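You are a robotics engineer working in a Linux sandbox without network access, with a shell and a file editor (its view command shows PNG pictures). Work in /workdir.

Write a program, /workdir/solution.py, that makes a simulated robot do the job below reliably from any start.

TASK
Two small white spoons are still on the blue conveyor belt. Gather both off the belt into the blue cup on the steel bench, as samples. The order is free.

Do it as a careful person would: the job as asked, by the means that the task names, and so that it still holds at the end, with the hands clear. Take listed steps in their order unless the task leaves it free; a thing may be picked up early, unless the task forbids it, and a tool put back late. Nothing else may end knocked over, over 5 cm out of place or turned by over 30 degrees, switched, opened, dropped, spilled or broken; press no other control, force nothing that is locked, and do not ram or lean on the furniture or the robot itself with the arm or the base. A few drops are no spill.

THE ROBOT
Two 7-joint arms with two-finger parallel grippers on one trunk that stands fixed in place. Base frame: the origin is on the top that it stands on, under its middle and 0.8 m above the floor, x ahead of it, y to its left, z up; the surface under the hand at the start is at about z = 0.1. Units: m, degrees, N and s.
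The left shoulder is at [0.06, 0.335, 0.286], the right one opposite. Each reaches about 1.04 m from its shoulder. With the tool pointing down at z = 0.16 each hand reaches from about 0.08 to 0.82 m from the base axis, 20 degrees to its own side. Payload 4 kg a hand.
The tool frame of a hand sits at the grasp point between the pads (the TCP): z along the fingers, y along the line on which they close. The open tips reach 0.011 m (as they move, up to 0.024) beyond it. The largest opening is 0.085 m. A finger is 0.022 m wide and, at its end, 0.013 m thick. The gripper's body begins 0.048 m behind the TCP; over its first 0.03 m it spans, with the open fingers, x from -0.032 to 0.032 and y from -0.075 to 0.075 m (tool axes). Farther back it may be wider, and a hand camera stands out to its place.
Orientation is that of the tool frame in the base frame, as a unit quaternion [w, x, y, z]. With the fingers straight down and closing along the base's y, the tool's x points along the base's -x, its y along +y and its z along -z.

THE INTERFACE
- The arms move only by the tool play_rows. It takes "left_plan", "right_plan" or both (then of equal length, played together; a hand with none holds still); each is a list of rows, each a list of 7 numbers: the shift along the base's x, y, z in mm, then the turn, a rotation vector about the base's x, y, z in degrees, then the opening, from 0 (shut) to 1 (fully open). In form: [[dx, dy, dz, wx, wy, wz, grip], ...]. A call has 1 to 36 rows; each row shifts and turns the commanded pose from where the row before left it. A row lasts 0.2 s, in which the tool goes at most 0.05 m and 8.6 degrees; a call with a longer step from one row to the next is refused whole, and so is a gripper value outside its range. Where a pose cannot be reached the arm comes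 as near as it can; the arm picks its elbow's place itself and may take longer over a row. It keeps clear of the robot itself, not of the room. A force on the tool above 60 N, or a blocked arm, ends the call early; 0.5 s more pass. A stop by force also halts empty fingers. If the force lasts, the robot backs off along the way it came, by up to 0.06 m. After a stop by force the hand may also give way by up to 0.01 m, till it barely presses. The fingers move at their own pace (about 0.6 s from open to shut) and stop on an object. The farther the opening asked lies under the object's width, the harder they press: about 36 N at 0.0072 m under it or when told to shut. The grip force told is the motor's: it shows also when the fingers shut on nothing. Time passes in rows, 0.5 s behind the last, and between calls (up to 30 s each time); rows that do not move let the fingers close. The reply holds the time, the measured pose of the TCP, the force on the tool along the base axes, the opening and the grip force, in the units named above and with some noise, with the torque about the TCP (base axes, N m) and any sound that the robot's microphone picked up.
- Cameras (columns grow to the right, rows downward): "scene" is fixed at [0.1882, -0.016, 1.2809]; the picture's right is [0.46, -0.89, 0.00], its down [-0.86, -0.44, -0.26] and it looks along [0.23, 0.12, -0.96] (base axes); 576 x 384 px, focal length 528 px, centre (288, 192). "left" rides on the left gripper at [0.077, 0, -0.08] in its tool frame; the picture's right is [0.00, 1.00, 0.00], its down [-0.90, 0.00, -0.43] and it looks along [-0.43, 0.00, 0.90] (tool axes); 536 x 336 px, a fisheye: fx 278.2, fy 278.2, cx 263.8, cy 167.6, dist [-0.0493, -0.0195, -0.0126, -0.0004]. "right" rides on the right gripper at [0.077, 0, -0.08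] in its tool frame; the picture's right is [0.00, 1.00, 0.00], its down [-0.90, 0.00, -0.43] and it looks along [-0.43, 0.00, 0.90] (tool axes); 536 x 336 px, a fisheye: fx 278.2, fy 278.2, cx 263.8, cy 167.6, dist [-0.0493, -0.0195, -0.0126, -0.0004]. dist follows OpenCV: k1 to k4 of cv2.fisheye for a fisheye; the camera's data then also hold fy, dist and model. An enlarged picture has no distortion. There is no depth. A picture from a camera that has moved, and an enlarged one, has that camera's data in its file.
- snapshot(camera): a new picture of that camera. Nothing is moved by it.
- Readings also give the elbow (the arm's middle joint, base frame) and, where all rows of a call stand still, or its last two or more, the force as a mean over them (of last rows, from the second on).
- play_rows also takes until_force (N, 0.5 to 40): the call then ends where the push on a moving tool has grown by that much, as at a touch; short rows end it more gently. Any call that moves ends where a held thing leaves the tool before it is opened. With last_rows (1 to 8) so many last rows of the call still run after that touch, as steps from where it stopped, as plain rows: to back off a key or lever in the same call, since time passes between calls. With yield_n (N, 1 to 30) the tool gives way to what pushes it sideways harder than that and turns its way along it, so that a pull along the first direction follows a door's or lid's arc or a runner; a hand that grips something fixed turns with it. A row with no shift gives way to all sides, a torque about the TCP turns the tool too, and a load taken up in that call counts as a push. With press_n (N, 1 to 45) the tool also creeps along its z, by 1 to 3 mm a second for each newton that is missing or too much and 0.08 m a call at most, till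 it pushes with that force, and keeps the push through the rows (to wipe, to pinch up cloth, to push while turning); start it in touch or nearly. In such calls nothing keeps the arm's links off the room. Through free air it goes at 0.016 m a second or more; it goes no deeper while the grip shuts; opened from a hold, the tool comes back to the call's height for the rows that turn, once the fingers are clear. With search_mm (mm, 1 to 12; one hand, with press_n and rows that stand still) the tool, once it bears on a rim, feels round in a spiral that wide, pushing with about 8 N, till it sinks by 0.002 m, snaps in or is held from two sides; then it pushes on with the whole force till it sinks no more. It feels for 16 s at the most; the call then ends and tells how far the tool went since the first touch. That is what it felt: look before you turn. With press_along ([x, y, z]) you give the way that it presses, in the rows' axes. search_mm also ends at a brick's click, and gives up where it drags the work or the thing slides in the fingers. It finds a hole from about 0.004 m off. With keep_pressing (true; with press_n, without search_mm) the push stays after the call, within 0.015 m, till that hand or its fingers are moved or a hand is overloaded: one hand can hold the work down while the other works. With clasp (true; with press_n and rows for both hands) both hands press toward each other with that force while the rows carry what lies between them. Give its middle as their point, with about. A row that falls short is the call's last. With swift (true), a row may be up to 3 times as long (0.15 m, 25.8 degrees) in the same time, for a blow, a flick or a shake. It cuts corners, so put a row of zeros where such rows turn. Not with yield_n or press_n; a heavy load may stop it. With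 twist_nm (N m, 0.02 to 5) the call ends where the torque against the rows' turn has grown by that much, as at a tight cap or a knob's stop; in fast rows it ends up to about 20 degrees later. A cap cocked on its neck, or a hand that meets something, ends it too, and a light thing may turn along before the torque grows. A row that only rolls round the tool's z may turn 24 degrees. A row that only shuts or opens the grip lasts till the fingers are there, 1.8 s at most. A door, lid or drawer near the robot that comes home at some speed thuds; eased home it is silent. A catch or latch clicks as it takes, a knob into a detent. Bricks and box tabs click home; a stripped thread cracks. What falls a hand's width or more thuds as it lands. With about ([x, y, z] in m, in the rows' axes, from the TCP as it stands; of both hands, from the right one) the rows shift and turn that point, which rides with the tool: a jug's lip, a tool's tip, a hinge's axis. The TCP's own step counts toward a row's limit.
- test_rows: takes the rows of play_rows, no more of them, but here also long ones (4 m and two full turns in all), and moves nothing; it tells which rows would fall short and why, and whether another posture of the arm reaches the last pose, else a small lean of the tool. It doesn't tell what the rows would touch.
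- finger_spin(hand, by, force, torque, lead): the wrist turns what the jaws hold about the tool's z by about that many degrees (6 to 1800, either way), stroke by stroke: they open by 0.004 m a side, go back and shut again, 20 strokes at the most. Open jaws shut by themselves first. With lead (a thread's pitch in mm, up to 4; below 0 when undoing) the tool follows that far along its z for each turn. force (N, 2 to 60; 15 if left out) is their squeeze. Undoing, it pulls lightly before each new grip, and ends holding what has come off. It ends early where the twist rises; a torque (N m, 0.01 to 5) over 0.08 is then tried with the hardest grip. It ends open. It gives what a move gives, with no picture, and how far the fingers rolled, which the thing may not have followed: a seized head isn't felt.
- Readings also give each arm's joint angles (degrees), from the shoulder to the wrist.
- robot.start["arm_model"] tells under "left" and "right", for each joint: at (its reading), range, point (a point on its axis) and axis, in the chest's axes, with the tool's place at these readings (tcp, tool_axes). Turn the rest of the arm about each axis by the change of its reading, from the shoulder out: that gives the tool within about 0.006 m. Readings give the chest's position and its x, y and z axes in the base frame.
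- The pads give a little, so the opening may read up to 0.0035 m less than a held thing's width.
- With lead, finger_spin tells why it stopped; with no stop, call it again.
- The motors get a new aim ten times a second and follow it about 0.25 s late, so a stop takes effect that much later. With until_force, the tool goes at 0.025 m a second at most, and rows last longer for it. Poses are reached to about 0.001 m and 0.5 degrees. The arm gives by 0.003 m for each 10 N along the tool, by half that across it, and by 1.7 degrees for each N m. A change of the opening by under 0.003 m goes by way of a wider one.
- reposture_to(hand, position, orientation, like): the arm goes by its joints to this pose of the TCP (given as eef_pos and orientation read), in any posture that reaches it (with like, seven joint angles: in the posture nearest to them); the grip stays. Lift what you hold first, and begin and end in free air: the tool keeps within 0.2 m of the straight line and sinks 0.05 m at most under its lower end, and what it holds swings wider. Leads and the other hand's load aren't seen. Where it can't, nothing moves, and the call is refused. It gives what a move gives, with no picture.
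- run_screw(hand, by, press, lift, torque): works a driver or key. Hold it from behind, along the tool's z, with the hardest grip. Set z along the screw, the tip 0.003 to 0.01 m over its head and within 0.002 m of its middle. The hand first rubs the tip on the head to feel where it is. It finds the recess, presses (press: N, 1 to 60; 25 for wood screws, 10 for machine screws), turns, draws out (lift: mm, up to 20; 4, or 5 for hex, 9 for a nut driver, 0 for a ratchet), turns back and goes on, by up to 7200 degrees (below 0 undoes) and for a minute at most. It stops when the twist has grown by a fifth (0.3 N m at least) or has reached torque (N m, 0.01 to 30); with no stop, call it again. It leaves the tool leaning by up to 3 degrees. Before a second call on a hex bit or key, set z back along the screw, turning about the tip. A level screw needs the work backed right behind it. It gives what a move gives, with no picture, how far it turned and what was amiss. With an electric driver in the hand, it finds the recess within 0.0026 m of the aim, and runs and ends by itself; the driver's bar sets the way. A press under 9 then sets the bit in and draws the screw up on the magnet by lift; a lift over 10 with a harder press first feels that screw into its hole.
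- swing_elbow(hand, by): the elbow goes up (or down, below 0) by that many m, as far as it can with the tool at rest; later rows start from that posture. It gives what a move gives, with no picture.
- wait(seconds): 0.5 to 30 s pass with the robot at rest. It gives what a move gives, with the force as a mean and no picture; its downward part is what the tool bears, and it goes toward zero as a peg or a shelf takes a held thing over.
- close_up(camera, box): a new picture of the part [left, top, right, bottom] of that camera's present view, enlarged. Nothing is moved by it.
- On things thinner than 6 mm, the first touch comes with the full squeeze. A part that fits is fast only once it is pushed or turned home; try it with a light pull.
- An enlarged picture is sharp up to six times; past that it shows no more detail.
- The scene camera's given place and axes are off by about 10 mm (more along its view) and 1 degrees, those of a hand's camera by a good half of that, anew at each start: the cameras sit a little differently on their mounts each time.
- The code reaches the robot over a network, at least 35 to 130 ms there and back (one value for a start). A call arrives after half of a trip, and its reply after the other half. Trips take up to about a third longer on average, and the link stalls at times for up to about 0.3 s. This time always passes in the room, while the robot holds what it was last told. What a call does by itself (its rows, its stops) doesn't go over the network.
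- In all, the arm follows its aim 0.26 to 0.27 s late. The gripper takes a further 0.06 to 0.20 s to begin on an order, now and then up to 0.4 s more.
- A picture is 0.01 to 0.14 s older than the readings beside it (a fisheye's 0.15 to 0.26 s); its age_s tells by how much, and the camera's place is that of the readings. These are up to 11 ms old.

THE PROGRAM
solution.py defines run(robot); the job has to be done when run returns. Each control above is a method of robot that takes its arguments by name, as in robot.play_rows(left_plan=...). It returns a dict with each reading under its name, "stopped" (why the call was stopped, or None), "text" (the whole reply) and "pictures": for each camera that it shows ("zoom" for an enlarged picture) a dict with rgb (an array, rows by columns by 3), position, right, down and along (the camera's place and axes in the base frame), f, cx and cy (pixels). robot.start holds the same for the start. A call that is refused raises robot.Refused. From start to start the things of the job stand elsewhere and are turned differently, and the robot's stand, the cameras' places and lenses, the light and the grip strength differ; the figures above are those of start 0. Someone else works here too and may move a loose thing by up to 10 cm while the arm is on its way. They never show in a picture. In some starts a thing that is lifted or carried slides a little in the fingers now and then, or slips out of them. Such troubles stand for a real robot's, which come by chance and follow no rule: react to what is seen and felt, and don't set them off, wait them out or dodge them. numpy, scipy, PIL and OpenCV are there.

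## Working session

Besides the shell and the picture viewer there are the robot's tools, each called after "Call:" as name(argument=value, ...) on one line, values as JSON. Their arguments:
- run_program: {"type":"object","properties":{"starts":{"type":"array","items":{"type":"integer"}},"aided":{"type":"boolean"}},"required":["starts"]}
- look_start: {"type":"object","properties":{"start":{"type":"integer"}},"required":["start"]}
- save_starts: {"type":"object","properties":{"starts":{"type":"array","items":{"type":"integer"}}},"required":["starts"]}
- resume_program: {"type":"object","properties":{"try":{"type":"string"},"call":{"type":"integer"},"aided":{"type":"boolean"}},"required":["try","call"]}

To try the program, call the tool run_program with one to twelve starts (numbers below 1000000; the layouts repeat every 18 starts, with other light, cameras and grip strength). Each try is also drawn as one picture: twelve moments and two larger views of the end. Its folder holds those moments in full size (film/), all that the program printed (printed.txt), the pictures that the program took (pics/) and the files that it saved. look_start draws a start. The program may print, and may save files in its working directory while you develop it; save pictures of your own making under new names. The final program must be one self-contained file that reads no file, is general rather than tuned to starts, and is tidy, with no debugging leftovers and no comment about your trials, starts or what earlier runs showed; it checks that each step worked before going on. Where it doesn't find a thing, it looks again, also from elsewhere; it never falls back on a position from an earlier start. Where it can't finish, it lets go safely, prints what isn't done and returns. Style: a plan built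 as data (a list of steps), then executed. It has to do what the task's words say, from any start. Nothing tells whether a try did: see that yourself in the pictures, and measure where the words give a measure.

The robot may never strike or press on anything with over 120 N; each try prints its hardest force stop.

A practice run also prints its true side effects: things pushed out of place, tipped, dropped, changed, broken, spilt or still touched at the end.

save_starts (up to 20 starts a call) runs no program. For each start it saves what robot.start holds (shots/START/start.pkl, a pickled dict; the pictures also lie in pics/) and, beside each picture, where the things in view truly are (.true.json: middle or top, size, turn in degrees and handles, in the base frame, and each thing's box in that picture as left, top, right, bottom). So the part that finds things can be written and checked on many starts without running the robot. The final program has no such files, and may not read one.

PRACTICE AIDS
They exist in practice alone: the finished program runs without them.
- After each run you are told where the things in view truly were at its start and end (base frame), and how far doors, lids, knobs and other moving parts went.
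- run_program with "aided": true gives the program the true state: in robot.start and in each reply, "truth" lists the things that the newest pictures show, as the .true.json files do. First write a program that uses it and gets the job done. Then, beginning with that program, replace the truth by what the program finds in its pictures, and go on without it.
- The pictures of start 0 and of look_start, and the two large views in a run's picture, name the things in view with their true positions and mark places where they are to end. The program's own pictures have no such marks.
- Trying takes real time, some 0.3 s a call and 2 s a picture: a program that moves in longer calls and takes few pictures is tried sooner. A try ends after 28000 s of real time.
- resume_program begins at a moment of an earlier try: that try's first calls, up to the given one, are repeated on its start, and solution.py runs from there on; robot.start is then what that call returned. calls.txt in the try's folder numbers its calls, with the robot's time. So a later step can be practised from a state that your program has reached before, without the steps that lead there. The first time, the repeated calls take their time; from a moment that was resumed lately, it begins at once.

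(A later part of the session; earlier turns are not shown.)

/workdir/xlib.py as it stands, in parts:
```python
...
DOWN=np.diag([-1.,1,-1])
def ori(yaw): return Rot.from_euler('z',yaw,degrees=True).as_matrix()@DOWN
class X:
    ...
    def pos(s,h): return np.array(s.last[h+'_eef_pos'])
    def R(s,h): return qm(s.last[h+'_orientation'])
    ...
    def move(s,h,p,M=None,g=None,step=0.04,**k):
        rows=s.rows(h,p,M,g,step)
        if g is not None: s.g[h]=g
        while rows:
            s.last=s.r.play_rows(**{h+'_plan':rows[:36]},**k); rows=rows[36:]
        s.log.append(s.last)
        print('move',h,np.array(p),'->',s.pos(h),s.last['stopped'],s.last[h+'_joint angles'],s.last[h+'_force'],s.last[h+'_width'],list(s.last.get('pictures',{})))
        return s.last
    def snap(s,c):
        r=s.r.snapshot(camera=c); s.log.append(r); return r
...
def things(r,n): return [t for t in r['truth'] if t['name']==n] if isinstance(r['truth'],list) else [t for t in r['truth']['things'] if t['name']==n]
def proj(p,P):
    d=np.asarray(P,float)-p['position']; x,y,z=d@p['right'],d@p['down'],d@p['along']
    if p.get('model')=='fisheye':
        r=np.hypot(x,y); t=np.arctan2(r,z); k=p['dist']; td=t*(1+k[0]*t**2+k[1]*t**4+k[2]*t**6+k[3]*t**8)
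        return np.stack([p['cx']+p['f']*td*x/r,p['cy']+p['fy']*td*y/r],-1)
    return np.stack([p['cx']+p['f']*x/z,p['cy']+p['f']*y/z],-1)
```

View /workdir/m.png

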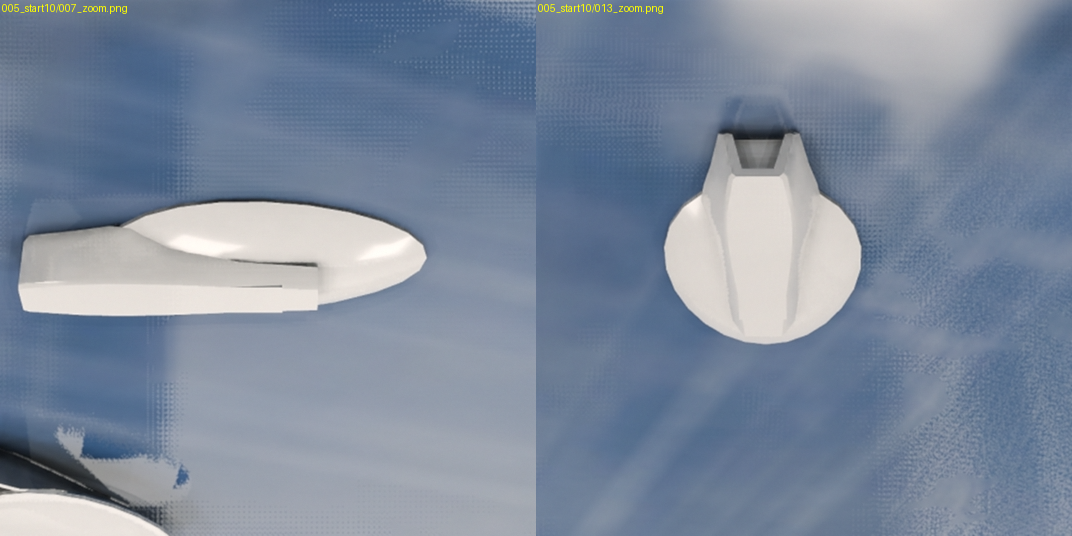

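```bash
cd /workdir; cat > exp_head.py <<'E'
def run(robot):
    x=X(robot); h='right'
    def show(tag,r): 
        x.last=r
        print('  ',tag,x.pos(h),(r['stopped'] or '')[29:50],r[h+'_force'],r[h+'_width'],r[h+'_gripper_force'],[(t['centre'],t['yaw'],t['tilt']) for t in things(r,'plastic spoon') if abs(t['tilt'])>20])
    def spoon():
        r=robot.wait(seconds=0.5); x.last=r
        return max(things(r,'plastic spoon'),key=lambda t:abs(t['tilt']))
    def trial(off,dz=0,g=0,press=0,turn=0,g0=0.45,pitch=0,roll=0,n=1,side=0):
        print('--- off',off,'dz',dz,'g',g,'press',press,'turn',turn,'pitch',pitch,'roll',roll,'n',n,'side',side)
        t=spoon(); c=np.array(t['centre']); yaw=t['yaw']
        a=np.radians(t['yaw']); b=c+off*np.array([np.cos(a),np.sin(a),0])+side*np.array([-np.sin(a),np.cos(a),0])
        M=Rot.from_euler('z',yaw+turn,degrees=True).as_matrix()@Rot.from_euler('y',pitch,degrees=True).as_matrix()@Rot.from_euler('x',roll,degrees=True).as_matrix()@DOWN
        tip=np.array([b[0],b[1],0.1]); tcp=tip-0.024*M[:,2]
        x.move(h,tcp+[0,0,0.02],M,g=g0)
        x.move(h,tcp+[0,0,0.009],M,g=g0)
        r=robot.play_rows(right_plan=[[0,0,-1.5,0,0,0,g0]]*16,until_force=3); show('touch',r)
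        gs=[[0,0,0,0,0,0,float(v)] for v in np.linspace(g0,g,n+1)[1:]]
        if press:
            show('press',robot.play_rows(right_plan=[[0,0,0,0,0,0,g0]]*6,press_n=press))
            show('shut',robot.play_rows(right_plan=gs+[gs[-1]]*3,press_n=press))
        else:
            if dz: show('up',robot.play_rows(right_plan=[[0,0,dz,0,0,0,g0]]))
            show('shut',robot.play_rows(right_plan=gs))
        x.g[h]=g; z=x.pos(h)
        show('lift',robot.play_rows(right_plan=[[0,0,5,0,0,0,g]]*6))
        if x.last[h+'_gripper_force']>5 and x.last[h+'_width']>0.003 and not x.last['stopped']:
            print('   HELD'); x.snap('right')
            x.move(h,z+[0,0,0.002],step=0.005)
        else: x.move(h,z+[0,0,0.02],step=0.005)
        show('open',robot.play_rows(right_plan=[[0,0,0,0,0,0,g0]])); x.g[h]=g0
        x.move(h,x.pos(h)+[0,0,0.02])
    x.move('left',[0.3,0.5,0.45],ori(0))
    t=spoon(); x.move(h,np.array(t['centre'])+[0,0,0.06],ori(t['yaw']))
E
cat xlib.py exp_head.py > solution.py; cat >> solution.py <<'E'
    trial(-0.029,1); trial(-0.032,1); trial(-0.026,1); trial(-0.029,0,n=10)
    trial(0.006,press=10); trial(0.006,press=20); trial(0.006,press=20,g=0.27); trial(-0.012,press=15); trial(-0.024,press=15)
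    trial(0,0,turn=-90,g0=0.8); trial(0,press=15,turn=-90,g0=0.8)
E
```

```text
(no output)
```

Call:
run_program(starts=[10], aided=true)

```text
start 10: the program ran to its end; ended at 157 s after 113 calls; force stops 0; side effects: none; picture: runs/006_start10/film.png
truly, at the start (base frame, m): plastic spoon middle [0.538, -0.038, 0.103], turned 22.0 degrees; sample cup middle [0.139, 0.217, 0.028], turned 28.0 degrees; plastic spoon middle [0.538, -0.117, 0.103], turned -26.0 degrees; encoder arm middle [0.331, 0.081, 0.129], turned to -0.0 degrees (shut 0.0, open 100.0); measuring wheel middle [0.315, 0.044, 0.132], turned to -0.0 degrees (shut 0.0, open 360.0); sensor cable middle [0.642, -0.453, 0.14]; scorched spoon middle [0.329, -0.395, 0.007], turned -93.0 degrees; tub lid middle [0.3, 0.355, 0.056], turned -90.0 degrees; catch tray middle [0.254, -0.121, 0.025], turned -90.0 degrees; pressure knob middle [0.5, 0.484, 0.232], turned to 180.0 degrees (shut 0.0, open 180.0); inspection dish middle [0.295, -0.425, 0.008], turned -90.0 degrees; batch tub middle [0.3, 0.355, 0.029], turned -90.0 degrees; sensor cable middle [0.805, -0.463, 0.14]; main switch middle [0.321, -0.555, 0.082], turned to 90.0 degrees (shut 0.0, open 90.0); scorched spoon middle [0.264, -0.456, 0.007], turned 86.0 degrees
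truly, at the end (base frame, m): plastic spoon middle [0.515, -0.025, 0.103], turned 10.0 degrees; sample cup middle [0.139, 0.217, 0.028], turned 28.0 degrees; plastic spoon middle [0.538, -0.117, 0.103], turned -26.0 degrees; measuring wheel middle [0.315, 0.044, 0.132], turned to -0.0 degrees (shut 0.0, open 360.0); encoder arm middle [0.331, 0.081, 0.129], turned to -0.0 degrees (shut 0.0, open 100.0); catch tray middle [0.254, -0.121, 0.025], turned -90.0 degrees; pressure knob middle [0.5, 0.484, 0.232], turned to 180.0 degrees (shut 0.0, open 180.0); air shut-off valve middle [0.5, 0.55, 0.231], turned to 90.0 degrees (shut 0.0, open 90.0); front pusher middle [0.8, 0.218, 0.072], slid to 0.0 (shut 0.0, open 0.06); reject tray middle [0.85, 0.102, 0.02], turned -90.0 degrees; spray bottle trigger middle [0.518, 0.734, 0.225], turned to -0.0 degrees (shut 0.0, open 20.0); tub lid middle [0.3, 0.355, 0.056], turned -90.0 degrees; sensor cable middle [0.811, 0.264, 0.125]; valve cable middle [0.733, 0.33, 0.088]; bench scale middle [0.23, 0.5, 0.021], turned -90.0 degrees; tare key middle [0.162, 0.457, 0.036], slid to -0.0 (shut 0.0, open 0.002)
truly, parts that move: encoder arm turns from 0 (shut) to 100 (open) degrees: -0 at the start, -0 to -0 on the way, -0 at the end; measuring wheel turns from 0 (shut) to 360 (open) degrees: -0 at the start, -0 to -0 on the way, -0 at the end; pressure knob turns from 0 (shut) to 180 (open) degrees: 180 at the start, 180 to 180 on the way, 180 at the end; main switch turns from 0 (shut) to 90 (open) degrees: 90 at the start, 90 to 90 on the way, 90 at the end; air shut-off valve turns from 0 (shut) to 90 (open) degrees: 90 at the start, 90 to 90 on the way, 90 at the end; spray bottle trigger turns from 0 (shut) to 20 (open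) degrees: -0 at the start, -0 to -0 on the way, -0 at the end; front pusher slides from 0 (shut) to 60 (open) mm: 0 at the start, 0 to 0 on the way, 0 at the end; tare key slides from 0 (shut) to 2 (open) mm: -0 at the start, -0 to -0 on the way, -0 at the end
6, 130.0] [0.1, -1.4, -0.5] 0.0 []
   open [ 0.4772 -0.0337  0.1452]  [0.0, -0.3, 0.0] 0.0379 0.0 [([0.5, -0.03, 0.103], 11.0, 180)]
move right [ 0.4772 -0.0337  0.1652] -> [ 0.4765 -0.0338  0.1648] None [5.8, 46.6, -55.2, 84.3, 39.5, 69.8, 131.0] [0.8, 0.0, -0.2] 0.0379 []
--- off 0 dz 0 g 0 press 0 turn -90 pitch 0 roll 0 n 1 side 0
move right [ 0.5   -0.03   0.144] -> [ 0.5015 -0.0296  0.1441] None [17.5, 42.6, -29.8, 81.0, 22.4, 62.3, 49.9] [0.1, 0.5, -0.5] 0.0679 []
move right [ 0.5   -0.03   0.133] -> [ 0.4995 -0.0294  0.1331] None [17.7, 43.2, -29.5, 82.1, 22.8, 60.7, 49.5] [-0.3, 0.4, -0.3] 0.0679 []
   touch [ 0.4992 -0.0299  0.117 ] ): the force on the t [-1.0, -1.1, 0.5] 0.0679 0.3 [([0.5, -0.03, 0.103], 11.0, 180)]
   shut [ 0.5007 -0.0281  0.1253]  [-3.6, -1.6, 14.2] 0.0382 20.8 [([0.508, -0.028, 0.104], 11.0, 177)]
   lift [ 0.4997 -0.0304  0.1472]  [0.3, 0.3, -1.7] 0.0382 20.6 [([0.507, -0.03, 0.126], 11.0, 176)]
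   HELD
move right [ 0.5007 -0.0281  0.1273] -> [ 0.4993 -0.0271  0.1274] None [18.2, 43.7, -29.1, 82.2, 22.9, 60.1, 49.1] [-0.3, 0.0, -0.4] 0.0382 []
   open [ 0.4994 -0.0272  0.1274]  [0.6, -0.8, -0.3] 0.068 0.1 [([0.506, -0.027, 0.103], 11.0, 180)]
move right [ 0.4994 -0.0272  0.1474] -> [ 0.4993 -0.0267  0.1485] None [17.9, 42.2, -29.7, 80.8, 22.1, 62.8, 49.7] [-0.2, 0.1, -0.1] 0.068 []
--- off 0 dz 0 g 0 press 15 turn -90 pitch 0 roll 0 n 1 side 0
move right [ 0.506 -0.027  0.144] -> [ 0.5071 -0.0274  0.1439] None [17.9, 43.3, -29.4, 79.6, 22.3, 63.0, 50.3] [-0.4, 0.0, 0.4] 0.068 []
move right [ 0.506 -0.027  0.133] -> [ 0.5051 -0.0265  0.1338] None [17.7, 43.9, -29.4, 80.6, 22.3, 61.4, 50.1] [0.3, -0.7, 0.9] 0.068 []
   touch [ 0.5053 -0.0268  0.1169] ): the force on the t [-0.8, 0.0, -0.1] 0.068 0.0 [([0.506, -0.027, 0.103], 11.0, 180)]
   press [ 0.5067 -0.0262  0.1163]  [-2.8, -0.9, 14.9] 0.0707 5.1 [([0.506, -0.027, 0.103], 11.0, 180)]
   shut [ 0.5063 -0.0251  0.1229]  [-4.0, -1.5, 15.4] 0.0433 19.1 [([0.511, -0.026, 0.104], 11.0, 178)]
   lift [ 0.5048 -0.0266  0.1439]  [0.2, 0.0, -0.2] 0.038 21.2 [([0.512, -0.027, 0.122], 10.0, 176)]
   HELD
move right [ 0.5063 -0.0251  0.1249] -> [ 0.5074 -0.025   0.1261] None [18.2, 44.3, -28.7, 81.1, 22.7, 59.9, 49.4] [-0.9, -1.0, 5.3] 0.038 []
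   open [ 0.5074 -0.0249  0.1262]  [-0.3, 0.5, 0.3] 0.0678 0.1 [([0.515, -0.025, 0.103], 10.0, 180)]
move right [ 0.5074 -0.0249  0.1462] -> [ 0.5069 -0.0254  0.1437] None [18.0, 42.9, -29.2, 80.1, 22.1, 62.1, 49.9] [0.3, -0.8, 0.3] 0.0678 []
```

```bash
cd /workdir; d=$(ls -d runs/* | tail -1); grep -v "^move" $d/printed.txt | cut -c1-220
```

```text
--- off -0.029 dz 1 g 0 press 0 turn 0 pitch 0 roll 0 n 1 side 0
   touch [ 0.5117 -0.0498  0.1289] : the force on the to [-0.5, 0.4, 1.0] 0.0388 0.1 [([0.483, -0.028, 0.103], 18.0, 180)]
   up [ 0.5113 -0.0497  0.1299]  [0.1, 0.0, 0.0] 0.0388 0.0 [([0.483, -0.028, 0.103], 18.0, 180)]
   shut [ 0.5113 -0.0498  0.1297]  [0.1, 0.0, 0.1] 0.0001 17.9 [([0.483, -0.028, 0.103], 18.0, 180)]
   lift [ 0.5119 -0.0496  0.1598]  [0.8, -0.6, -1.1] 0.0001 18.3 [([0.483, -0.028, 0.103], 18.0, 180)]
   open [ 0.5104 -0.0503  0.1496]  [0.1, -0.4, -0.8] 0.0376 0.0 [([0.483, -0.028, 0.103], 18.0, 180)]
--- off -0.032 dz 1 g 0 press 0 turn 0 pitch 0 roll 0 n 1 side 0
   touch [ 0.4538 -0.0373  0.1229] ): the force on the t [-1.0, 0.0, 0.4] 0.0376 0.1 [([0.483, -0.028, 0.103], 18.0, 180)]
   up [ 0.4548 -0.0383  0.1237]  [1.0, -0.4, -0.4] 0.0376 0.1 [([0.483, -0.028, 0.103], 18.0, 180)]
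   shut [ 0.4547 -0.0378  0.1259]  [-0.1, -0.5, 3.6] 0.0089 21.8 [([0.486, -0.028, 0.104], 18.0, 179)]
   lift [ 0.4539 -0.0388  0.1321] : the held thing left [1.0, -0.7, 0.2] 0.0002 18.0 [([0.488, -0.026, 0.103], 19.0, 180)]
   open [ 0.4542 -0.0379  0.146 ]  [-0.6, -0.1, 0.1] 0.0379 0.2 [([0.488, -0.026, 0.103], 19.0, 180)]
--- off -0.026 dz 1 g 0 press 0 turn 0 pitch 0 roll 0 n 1 side 0
   touch [ 0.4639 -0.0362  0.1228] : the force on the to [-0.4, -0.7, 0.9] 0.0379 0.1 [([0.488, -0.026, 0.103], 19.0, 180)]
   up [ 0.4638 -0.0362  0.1237]  [-0.8, 0.2, -0.2] 0.0379 0.2 [([0.488, -0.026, 0.103], 19.0, 180)]
   shut [ 0.4642 -0.0359  0.1264]  [-0.3, -0.7, 4.6] 0.0077 21.6 [([0.496, -0.025, 0.104], 19.0, 178)]
   lift [ 0.4633 -0.0361  0.1323] : the held thing left [-0.1, -1.1, 0.3] 0.0002 17.2 [([0.497, -0.024, 0.103], 19.0, 180)]
   open [ 0.4645 -0.0364  0.147 ]  [0.1, 0.5, 0.6] 0.038 0.1 [([0.497, -0.024, 0.103], 19.0, 180)]
--- off -0.029 dz 0 g 0 press 0 turn 0 pitch 0 roll 0 n 10 side 0
   touch [ 0.4686 -0.0328  0.123 ] : the force on the to [0.5, 0.1, -0.6] 0.038 0.1 [([0.497, -0.024, 0.103], 19.0, 180)]
   shut [ 0.4686 -0.0332  0.1243]  [-0.2, 0.7, 2.2] 0.0109 22.1 [([0.498, -0.024, 0.104], 16.0, 179)]
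   lift [ 0.468  -0.0334  0.1311] : the held thing left [0.8, -0.2, 0.1] 0.0 18.0 [([0.503, -0.024, 0.103], 16.0, 180)]
   open [ 0.4695 -0.0332  0.1442]  [-0.2, 0.8, -0.7] 0.0379 0.0 [([0.503, -0.024, 0.103], 16.0, 180)]
--- off 0.006 dz 0 g 0 press 10 turn 0 pitch 0 roll 0 n 1 side 0
   touch [ 0.5103 -0.0234  0.1228] ): the force on the t [-0.9, 0.8, 0.9] 0.0379 0.5 [([0.503, -0.024, 0.103], 16.0, 180)]
   press [ 0.5102 -0.0232  0.1226]  [-2.9, -2.6, 10.8] 0.0382 1.0 [([0.503, -0.024, 0.103], 16.0, 180)]
   shut [ 0.5112 -0.0214  0.1273]  [0.2, -0.2, 11.0] 0.0086 21.5 [([0.503, -0.024, 0.103], 16.0, 180)]
   lift [ 0.5109 -0.0219  0.1302] : the held thing left [0.4, -0.2, 1.1] 0.0002 17.8 [([0.503, -0.028, 0.103], 16.0, 180)]
   open [ 0.5112 -0.0207  0.1481]  [0.6, -0.6, 0.1] 0.0381 0.0 [([0.503, -0.028, 0.103], 16.0, 180)]
--- off 0.006 dz 0 g 0 press 20 turn 0 pitch 0 roll 0 n 1 side 0
   touch [ 0.5094 -0.0271  0.1229] : the force on the to [0.4, -0.1, 0.7] 0.0381 0.2 [([0.503, -0.028, 0.103], 16.0, 180)]
   press [ 0.509  -0.0259  0.1223]  [-5.2, -5.0, 21.1] 0.0397 3.8 [([0.503, -0.028, 0.103], 16.0, 180)]
   shut [ 0.5104 -0.0242  0.1271]  [-3.1, -1.9, 22.2] 0.0093 22.2 [([0.503, -0.026, 0.103], 16.0, 180)]
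   lift [ 0.5079 -0.0259  0.1341] : the held thing left [0.3, 0.0, 0.9] 0.0 17.6 [([0.501, -0.028, 0.103], 16.0, 180)]
   open [ 0.51   -0.0246  0.1479]  [-0.1, 0.3, 0.2] 0.0379 0.0 [([0.501, -0.028, 0.103], 16.0, 180)]
--- off 0.006 dz 0 g 0.27 press 20 turn 0 pitch 0 roll 0 n 1 side 0
   touch [ 0.5065 -0.0257  0.123 ] ): the force on the t [-0.9, -0.1, 0.6] 0.0379 0.5 [([0.501, -0.028, 0.103], 16.0, 180)]
   press [ 0.5064 -0.0252  0.1227]  [-5.7, -3.3, 21.4] 0.0392 3.5 [([0.501, -0.028, 0.103], 16.0, 180)]
   shut [ 0.5079 -0.0256  0.1239]  [-2.5, -4.7, 20.5] 0.0245 3.1 [([0.501, -0.028, 0.103], 16.0, 180)]
   lift [ 0.5074 -0.0257  0.1242] : the held thing left [1.5, -0.2, 0.7] 0.0233 1.2 [([0.501, -0.028, 0.103], 16.0, 180)]
   open [ 0.5074 -0.0263  0.1438]  [-0.2, 0.6, -0.1] 0.0387 0.0 [([0.501, -0.028, 0.103], 16.0, 180)]
--- off -0.012 dz 0 g 0 press 15 turn 0 pitch 0 roll 0 n 1 side 0
   touch [ 0.4892 -0.0313  0.1229] : the force on the to [-0.2, -0.9, 0.7] 0.0387 0.1 [([0.501, -0.028, 0.103], 16.0, 180)]
   press [ 0.4892 -0.0283  0.1223]  [-2.9, -0.6, 18.1] 0.0414 6.4 [([0.501, -0.028, 0.103], 16.0, 180)]
   shut [ 0.4899 -0.0279  0.1263]  [-1.5, 1.3, 15.0] 0.0107 20.4 [([0.5, -0.025, 0.103], 17.0, 180)]
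   lift [ 0.4888 -0.0315  0.1339] : the held thing left [-0.7, -0.5, 0.6] 0.0004 0.0 [([0.499, -0.027, 0.103], 17.0, 180)]
   open [ 0.4907 -0.0266  0.1467]  [0.4, -0.4, -0.3] 0.0381 0.1 [([0.499, -0.027, 0.103], 17.0, 180)]
--- off -0.024 dz 0 g 0 press 15 turn 0 pitch 0 roll 0 n 1 side 0
   touch [ 0.4758 -0.035   0.1227] ): the force on the t [-0.3, 0.3, 0.8] 0.0381 0.2 [([0.499, -0.027, 0.103], 17.0, 180)]
   press [ 0.4757 -0.0346  0.1225]  [-3.5, -2.7, 15.0] 0.0391 2.0 [([0.499, -0.027, 0.103], 17.0, 180)]
   shut [ 0.4773 -0.0336  0.1246]  [-0.8, -1.9, 15.3] 0.013 22.4 [([0.499, -0.027, 0.103], 19.0, 180)]
   lift [ 0.4756 -0.0347  0.1352] : the held thing left [0.5, 0.0, -0.5] 0.0 16.2 [([0.5, -0.03, 0.103], 11.0, 180)]
   open [ 0.4772 -0.0337  0.1452]  [0.0, -0.3, 0.0] 0.0379 0.0 [([0.5, -0.03, 0.103], 11.0, 180)]
--- off 0 dz 0 g 0 press 0 turn -90 pitch 0 roll 0 n 1 side 0
   touch [ 0.4992 -0.0299  0.117 ] ): the force on the t [-1.0, -1.1, 0.5] 0.0679 0.3 [([0.5, -0.03, 0.103], 11.0, 180)]
   shut [ 0.5007 -0.0281  0.1253]  [-3.6, -1.6, 14.2] 0.0382 20.8 [([0.508, -0.028, 0.104], 11.0, 177)]
   lift [ 0.4997 -0.0304  0.1472]  [0.3, 0.3, -1.7] 0.0382 20.6 [([0.507, -0.03, 0.126], 11.0, 176)]
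   HELD
   open [ 0.4994 -0.0272  0.1274]  [0.6, -0.8, -0.3] 0.068 0.1 [([0.506, -0.027, 0.103], 11.0, 180)]
--- off 0 dz 0 g 0 press 15 turn -90 pitch 0 roll 0 n 1 side 0
   touch [ 0.5053 -0.0268  0.1169] ): the force on the t [-0.8, 0.0, -0.1] 0.068 0.0 [([0.506, -0.027, 0.103], 11.0, 180)]
   press [ 0.5067 -0.0262  0.1163]  [-2.8, -0.9, 14.9] 0.0707 5.1 [([0.506, -0.027, 0.103], 11.0, 180)]
   shut [ 0.5063 -0.0251  0.1229]  [-4.0, -1.5, 15.4] 0.0433 19.1 [([0.511, -0.026, 0.104], 11.0, 178)]
   lift [ 0.5048 -0.0266  0.1439]  [0.2, 0.0, -0.2] 0.038 21.2 [([0.512, -0.027, 0.122], 10.0, 176)]
   HELD
   open [ 0.5074 -0.0249  0.1262]  [-0.3, 0.5, 0.3] 0.0678 0.1 [([0.515, -0.025, 0.103], 10.0, 180)]
```

```bash
cd /workdir; cat > exp_head.py <<'E'
def run(robot):
    x=X(robot); h='right'
    def rel(r):
        t=max(things(r,'plastic spoon'),key=lambda t:abs(t['tilt']))
        return np.round(1000*x.R(h).T@(np.array(t['centre'])-x.pos(h)),1),t['yaw'],t['tilt']
    def show(tag,r): 
        x.last=r
        print('  ',tag,x.pos(h)[2],(r['stopped'] or '')[29:50],r[h+'_force'][2],r[h+'_width'],r[h+'_gripper_force'],*rel(r))
    def spoon():
        r=robot.wait(seconds=0.5); x.last=r
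        return max(things(r,'plastic spoon'),key=lambda t:abs(t['tilt']))
    def trial(z,off=-0.007,g=0,turn=0,g0=0.7,n=1,side=0,roll=0,pic=False):
        print('--- z',z,'off',off,'g',g,'g0',g0,'turn',turn,'n',n,'side',side,'roll',roll)
        t=spoon(); c=np.array(t['centre']); yaw=t['yaw']
        a=np.radians(t['yaw']); b=c+off*np.array([np.cos(a),np.sin(a),0])+side*np.array([-np.sin(a),np.cos(a),0])
        M=Rot.from_euler('z',yaw-90+turn,degrees=True).as_matrix()@Rot.from_euler('x',roll,degrees=True).as_matrix()@DOWN
        tip=np.array([b[0],b[1],0.0988+z/1000]); tcp=tip-0.024*M[:,2]
        x.move(h,tcp+[0,0,0.015],M,g=g0)
        x.move(h,tcp+[0,0,0.003],M,g=g0)
        show('down',x.move(h,tcp,M,g=g0,step=0.002))
        gs=[[0,0,0,0,0,0,float(v)] for v in np.linspace(g0,g,n+1)[1:]]
        show('shut',robot.play_rows(right_plan=gs))
        x.g[h]=g; z=x.pos(h)
        show('lift',robot.play_rows(right_plan=[[0,0,5,0,0,0,g]]*4))
        if x.last[h+'_gripper_force']>5 and x.last[h+'_width']>0.003 and not x.last['stopped']:
            show('shake',robot.play_rows(right_plan=[[0,45,0,0,0,8,g],[0,-45,0,0,0,-8,g],[45,0,0,0,0,0,g],[-45,0,0,0,0,0,g],[0,0,45,0,0,0,g],[0,0,-45,0,0,0,g]]*3))
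            show('wait',robot.wait(seconds=8))
            print('   HELD' if x.last[h+'_width']>0.02 else '   LOST')
            if pic:
                p=x.snap('right')['pictures']['right']; uv=proj(p,x.pos(h)-[0,0,0.022])
                robot.close_up(camera='right',box=[int(uv[0]-80),int(uv[1]-60),int(uv[0]+80),int(uv[1]+60)])
            x.move(h,z+[0,0,0.002],step=0.005)
        else: x.move(h,z+[0,0,0.02],step=0.005)
        x.last=robot.play_rows(right_plan=[[0,0,0,0,0,0,g0]]); x.g[h]=g0
        x.move(h,x.pos(h)+[0,0,0.02])
    x.move('left',[0.3,0.5,0.45],ori(0))
    for k in range(2):
        t=spoon(); x.move(h,np.array(t['centre'])+[0,0,0.04],ori(t['yaw']-90),g=0.7)
E
cat xlib.py exp_head.py > solution.py; cat >> solution.py <<'E'
    trial(0,pic=True); trial(1); trial(2,pic=True); trial(3); trial(4,pic=True); trial(5)
    trial(2,off=-0.002); trial(2,off=-0.011); trial(2,turn=8); trial(2,turn=-15); trial(2,side=0.005); trial(2,side=-0.008); trial(2,n=8); trial(2,roll=4); trial(2,roll=-4)
E
```

```text
(no output)
```

Call:
run_program(starts=[10,0], aided=true)

```text
start 10: the program ran to its end; ended at 341 s after 174 calls; force stops 0; side effects: none; picture: runs/007_start10/film.png
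truly, at the start (base frame, m): plastic spoon middle [0.538, -0.038, 0.103], turned 22.0 degrees; sample cup middle [0.139, 0.217, 0.028], turned 28.0 degrees; plastic spoon middle [0.538, -0.117, 0.103], turned -26.0 degrees; encoder arm middle [0.331, 0.081, 0.129], turned to -0.0 degrees (shut 0.0, open 100.0); measuring wheel middle [0.315, 0.044, 0.132], turned to -0.0 degrees (shut 0.0, open 360.0); sensor cable middle [0.642, -0.453, 0.14]; scorched spoon middle [0.329, -0.395, 0.007], turned -93.0 degrees; tub lid middle [0.3, 0.355, 0.056], turned -90.0 degrees; catch tray middle [0.254, -0.121, 0.025], turned -90.0 degrees; pressure knob middle [0.5, 0.484, 0.232], turned to 180.0 degrees (shut 0.0, open 180.0); inspection dish middle [0.295, -0.425, 0.008], turned -90.0 degrees; batch tub middle [0.3, 0.355, 0.029], turned -90.0 degrees; sensor cable middle [0.805, -0.463, 0.14]; main switch middle [0.321, -0.555, 0.082], turned to 90.0 degrees (shut 0.0, open 90.0); scorched spoon middle [0.264, -0.456, 0.007], turned 86.0 degrees
truly, at the end (base frame, m): plastic spoon middle [0.533, -0.045, 0.103], turned 24.0 degrees; sample cup middle [0.139, 0.217, 0.028], turned 28.0 degrees; plastic spoon middle [0.538, -0.117, 0.103], turned -26.0 degrees; measuring wheel middle [0.315, 0.044, 0.132], turned to -0.0 degrees (shut 0.0, open 360.0); encoder arm middle [0.331, 0.081, 0.129], turned to -0.0 degrees (shut 0.0, open 100.0); pressure knob middle [0.5, 0.484, 0.232], turned to 180.0 degrees (shut 0.0, open 180.0); air shut-off valve middle [0.5, 0.55, 0.231], turned to 90.0 degrees (shut 0.0, open 90.0); catch tray middle [0.254, -0.121, 0.025], turned -90.0 degrees; reject tray middle [0.85, 0.102, 0.02], turned -90.0 degrees; front pusher middle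 [0.8, 0.218, 0.072], slid to 0.0 (shut 0.0, open 0.06); spray bottle trigger middle [0.518, 0.734, 0.225], turned to -0.0 degrees (shut 0.0, open 20.0); sensor cable middle [0.811, 0.264, 0.125]; tub lid middle [0.3, 0.355, 0.056], turned -90.0 degrees; valve cable middle [0.733, 0.33, 0.088]; sensor cable middle [0.642, -0.453, 0.14]; air hose middle [0.771, 0.325, 0.151]
truly, parts that move: encoder arm turns from 0 (shut) to 100 (open) degrees: -0 at the start, -0 to -0 on the way, -0 at the end; measuring wheel turns from 0 (shut) to 360 (open) degrees: -0 at the start, -0 to -0 on the way, -0 at the end; pressure knob turns from 0 (shut) to 180 (open) degrees: 180 at the start, 180 to 180 on the way, 180 at the end; main switch turns from 0 (shut) to 90 (open) degrees: 90 at the start, 90 to 90 on the way, 90 at the end; air shut-off valve turns from 0 (shut) to 90 (open) degrees: 90 at the start, 90 to 90 on the way, 90 at the end; spray bottle trigger turns from 0 (shut) to 20 (open) degrees: -0 at the start, -0 to -0 on the way, -0 at the end; front pusher slides from 0 (shut) to 60 (open) mm: 0 at the start, 0 to 0 on the way, 0 at the end
180
   lift 0.1441  -0.2 0.0377 21.2 [ 0.8  7.  23.1] 23.0 180
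   shake 0.1437  0.5 0.0377 20.4 [ 1.1  7.1 22.7] 23.0 180
   wait 0.1436  -0.6 0.0377 20.8 [ 1.2  7.  22.6] 23.0 179
   HELD
move right [ 0.5442 -0.0395  0.128 ] -> [ 0.5443 -0.0425  0.1279] None [10.6, 49.9, -39.8, 74.8, 32.1, 66.4, 59.8] [0.7, 0.1, -0.2] 0.0377 []
move right [ 0.5443 -0.0424  0.1481] -> [ 0.5434 -0.0421  0.1485] None [10.5, 48.5, -40.4, 73.6, 31.1, 68.8, 60.4] [0.2, -0.1, 0.0] 0.0599 []
--- z 2 off -0.007 g 0 g0 0.7 turn 0 n 1 side 0 roll 4
move right [ 0.542  -0.0424  0.1397] -> [ 0.5424 -0.0432  0.1403] None [9.7, 46.2, -39.8, 80.0, 33.3, 61.3, 58.0] [0.2, 0.7, 0.1] 0.0599 []
move right [ 0.542  -0.0424  0.1277] -> [ 0.5416 -0.0414  0.1276] None [10.2, 47.2, -39.3, 80.7, 33.8, 59.8, 57.3] [-0.4, 0.2, 0.3] 0.0599 []
move right [ 0.542  -0.0424  0.1247] -> [ 0.5422 -0.0426  0.1249] None [10.0, 47.3, -39.1, 80.9, 34.0, 59.4, 57.3] [0.7, 0.7, 0.0] 0.0599 []
   down 0.1249  0.0 0.0599 0.1 [ 0.3  7.  22.4] 23.0 180
   shut 0.1248  -0.4 0.0379 22.6 [ 0.4  7.1 22.4] 23.0 180
   lift 0.145  0.2 0.0379 22.2 [ 0.4  7.4 21.6] 23.0 180
   shake 0.1446  0.3 0.0379 21.7 [ 0.6  7.1 22.2] 23.0 180
   wait 0.1444  0.6 0.0379 21.3 [ 0.9  7.2 22. ] 23.0 180
   HELD
move right [ 0.5422 -0.0427  0.1268] -> [ 0.5423 -0.0413  0.127 ] None [10.2, 47.1, -39.1, 80.8, 33.8, 59.5, 57.5] [0.0, -0.3, -0.4] 0.0379 []
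move right [ 0.543  -0.042   0.1469] -> [ 0.5428 -0.042   0.148 ] None [9.2, 46.0, -41.2, 79.4, 33.8, 62.4, 57.8] [-0.5, 0.0, 0.9] 0.0602 []
--- z 2 off -0.007 g 0 g0 0.7 turn 0 n 1 side 0 roll -4
move right [ 0.5461 -0.0401  0.1397] -> [ 0.5452 -0.0395  0.1394] None [11.9, 52.4, -40.8, 67.6, 30.9, 74.9, 62.3] [0.1, 0.1, -0.2] 0.0602 []
move right [ 0.5461 -0.0401  0.1277] -> [ 0.5475 -0.0393  0.1278] None [12.3, 53.1, -40.1, 68.1, 31.5, 73.6, 61.5] [0.8, -0.3, -0.5] 0.0602 []
move right [ 0.5461 -0.0401  0.1247] -> [ 0.546  -0.0409  0.1251] None [11.8, 53.3, -40.4, 68.7, 31.4, 73.1, 62.1] [0.3, 0.3, 0.0] 0.0602 []
   down 0.1251  0.0 0.0602 0.0 [ 0.7  7.3 21.6] 23.0 180
   shut 0.1296  7.8 0.0003 12.1 [  1.3 -11.1  27.4] 24.0 180
   lift 0.1343 : the held thing left 0.4 0.0003 15.7 [  1.1 -10.8  32.2] 24.0 180
move right [ 0.5464 -0.0401  0.1496] -> [ 0.5461 -0.0401  0.1507] None [12.0, 51.5, -40.7, 66.8, 30.4, 76.1, 62.8] [0.8, -0.8, -1.0] 0.0003 []
move right [ 0.546  -0.04    0.1699] -> [ 0.5464 -0.0398  0.1706] None [12.1, 50.4, -41.0, 65.1, 29.7, 78.6, 63.5] [0.3, 1.1, -0.9] 0.0592 []

start 0: the program ran to its end; ended at 344 s after 174 calls; force stops 0; side effects: none; picture: runs/007_start0/film.png
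truly, at the start (base frame, m): plastic spoon middle [0.538, 0.012, 0.103], turned 22.0 degrees; sample cup middle [0.409, 0.185, 0.028], turned -28.0 degrees; plastic spoon middle [0.67, 0.046, 0.103], turned -35.0 degrees; encoder arm middle [0.331, 0.132, 0.129], turned to -0.0 degrees (shut 0.0, open 100.0); measuring wheel middle [0.315, 0.094, 0.132], turned to -0.0 degrees (shut 0.0, open 360.0); tub lid middle [0.3, 0.405, 0.056], turned -90.0 degrees; pressure knob middle [0.5, 0.534, 0.232], turned to 180.0 degrees (shut 0.0, open 180.0); batch tub middle [0.3, 0.405, 0.029], turned -90.0 degrees; catch tray middle [0.254, -0.071, 0.025], turned -90.0 degrees; sensor cable middle [0.642, -0.403, 0.14]; scorched spoon middle [0.329, -0.345, 0.007], turned -93.0 degrees; air shut-off valve middle [0.5, 0.6, 0.231], turned to 90.0 degrees (shut 0.0, open 90.0); valve cable middle [0.733, 0.38, 0.088]; air hose middle [0.771, 0.375, 0.151]; inspection dish middle [0.295, -0.375, 0.008], turned -90.0 degrees; condensate cup middle [0.5, 0.539, 0.035], turned -90.0 degrees
truly, at the end (base frame, m): plastic spoon middle [0.529, 0.013, 0.103], turned 19.0 degrees; sample cup middle [0.409, 0.185, 0.028], turned -28.0 degrees; plastic spoon middle [0.67, 0.046, 0.103], turned -35.0 degrees; measuring wheel middle [0.315, 0.094, 0.132], turned to -0.0 degrees (shut 0.0, open 360.0); encoder arm middle [0.331, 0.132, 0.129], turned to -0.0 degrees (shut 0.0, open 100.0); pressure knob middle [0.5, 0.534, 0.232], turned to 180.0 degrees (shut 0.0, open 180.0); air shut-off valve middle [0.5, 0.6, 0.231], turned to 90.0 degrees (shut 0.0, open 90.0); catch tray middle [0.254, -0.071, 0.025], turned -90.0 degrees; reject tray middle [0.85, 0.153, 0.02], turned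 -90.0 degrees; front pusher middle [0.8, 0.268, 0.072], slid to 0.0 (shut 0.0, open 0.06); sensor cable middle [0.811, 0.315, 0.125]; tub lid middle [0.3, 0.405, 0.056], turned -90.0 degrees; valve cable middle [0.733, 0.38, 0.088]; spray bottle trigger middle [0.517, 0.784, 0.225], turned to -0.0 degrees (shut 0.0, open 20.0); air hose middle [0.771, 0.375, 0.151]; sensor cable middle [0.642, -0.403, 0.14]
truly, parts that move: encoder arm turns from 0 (shut) to 100 (open) degrees: -0 at the start, -0 to -0 on the way, -0 at the end; measuring wheel turns from 0 (shut) to 360 (open) degrees: -0 at the start, -0 to -0 on the way, -0 at the end; pressure knob turns from 0 (shut) to 180 (open) degrees: 180 at the start, 180 to 180 on the way, 180 at the end; air shut-off valve turns from 0 (shut) to 90 (open) degrees: 90 at the start, 90 to 90 on the way, 90 at the end; spray bottle trigger turns from 0 (shut) to 20 (open) degrees: -0 at the start, -0 to -0 on the way, -0 at the end; tare key slides from 0 (shut) to 2 (open) mm: -0 at the start, -0 to -0 on the way, -0 at the end; front pusher slides from 0 (shut) to 60 (open) mm: 0 at the start, 0 to 0 on the way, 0 at the end
 0.1253  -0.3 0.0597 0.0 [-0.7  8.  22.3] 22.0 180
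   shut 0.1261  -0.1 0.0376 33.4 [-1.7  7.4 23.1] 22.0 180
   lift 0.1459  -0.1 0.0376 33.6 [-0.6  7.1 22.9] 22.0 179
   shake 0.145  0.0 0.0376 32.7 [-1.2  7.3 23. ] 22.0 180
   wait 0.1449  0.1 0.0376 33.3 [-1.1  7.1 22.9] 22.0 180
   HELD
move right [0.5435 0.015  0.1281] -> [0.543  0.0151 0.1289] None [25.4, 49.4, -21.6, 67.2, 18.1, 66.7, 64.4] [0.9, 0.5, -0.2] 0.0376 []
move right [0.543  0.0152 0.1491] -> [0.5435 0.0154 0.149 ] None [25.3, 48.2, -21.9, 65.5, 17.7, 69.4, 64.9] [-0.3, 0.6, 0.1] 0.0596 []
--- z 2 off -0.007 g 0 g0 0.7 turn 0 n 1 side 0 roll 4
move right [0.542  0.0138 0.1397] -> [0.5419 0.0135 0.1405] None [24.8, 45.9, -21.7, 72.2, 18.9, 61.6, 63.6] [0.1, -0.3, 0.3] 0.0596 []
move right [0.542  0.0138 0.1277] -> [0.5423 0.0147 0.1268] None [24.9, 46.6, -21.4, 73.6, 19.4, 59.2, 63.1] [-0.6, 0.1, -0.5] 0.0596 []
move right [0.542  0.0138 0.1247] -> [0.5423 0.0133 0.1254] None [24.8, 46.6, -21.4, 73.9, 19.5, 58.8, 63.1] [0.1, 0.4, 1.6] 0.0596 []
   down 0.1254  1.6 0.0596 0.1 [ 0.5  6.8 23. ] 22.0 180
   shut 0.1255  0.6 0.038 35.9 [ 0.5  6.9 22. ] 22.0 179
   lift 0.145  -0.4 0.038 36.4 [ 0.1  6.9 22.5] 22.0 179
   shake 0.1439  0.4 0.038 35.5 [ 0.3  7.1 22.4] 22.0 179
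   wait 0.144  0.4 0.038 35.9 [-0.2  7.3 22.5] 22.0 179
   HELD
move right [0.5424 0.0134 0.1275] -> [0.542  0.0152 0.1282] None [24.8, 46.8, -21.8, 72.9, 19.5, 60.1, 62.9] [0.5, 0.4, 0.4] 0.038 []
move right [0.5416 0.016  0.1483] -> [0.5417 0.0158 0.1481] None [24.7, 45.6, -22.3, 71.4, 19.0, 62.7, 63.3] [-1.3, -0.3, 0.1] 0.0594 []
--- z 2 off -0.007 g 0 g0 0.7 turn 0 n 1 side 0 roll -4
move right [0.545  0.0171 0.1397] -> [0.5443 0.0171 0.1399] None [26.7, 51.2, -18.9, 60.3, 13.8, 74.1, 67.6] [-0.2, 0.3, 1.0] 0.0594 []
move right [0.545  0.0171 0.1277] -> [0.5449 0.0173 0.128 ] None [27.2, 52.4, -18.5, 60.1, 14.1, 73.7, 66.9] [0.1, 0.1, -1.1] 0.0594 []
move right [0.545  0.0171 0.1247] -> [0.5446 0.0165 0.1248] None [26.6, 52.1, -18.8, 61.5, 14.1, 72.1, 67.4] [0.7, 1.1, -0.1] 0.0594 []
   down 0.1248  -0.1 0.0594 0.0 [ 0.3  7.4 21.4] 21.0 180
   shut 0.1292  6.2 0.0 27.7 [  2.7 -13.7  27.2] 19.0 180
   lift 0.1443  -0.1 0.0 28.1 [  1.3 -12.8  42.3] 19.0 180
move right [0.5455 0.0179 0.1492] -> [0.5455 0.0171 0.1486] None [27.3, 51.0, -17.5, 58.8, 12.4, 75.8, 68.6] [-0.1, 0.0, 0.1] 0.0 []
move right [0.5456 0.0172 0.1686] -> [0.546  0.0169 0.1689] None [27.4, 50.0, -17.7, 56.9, 12.2, 78.6, 68.9] [0.4, 1.0, -0.6] 0.0601 []
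```

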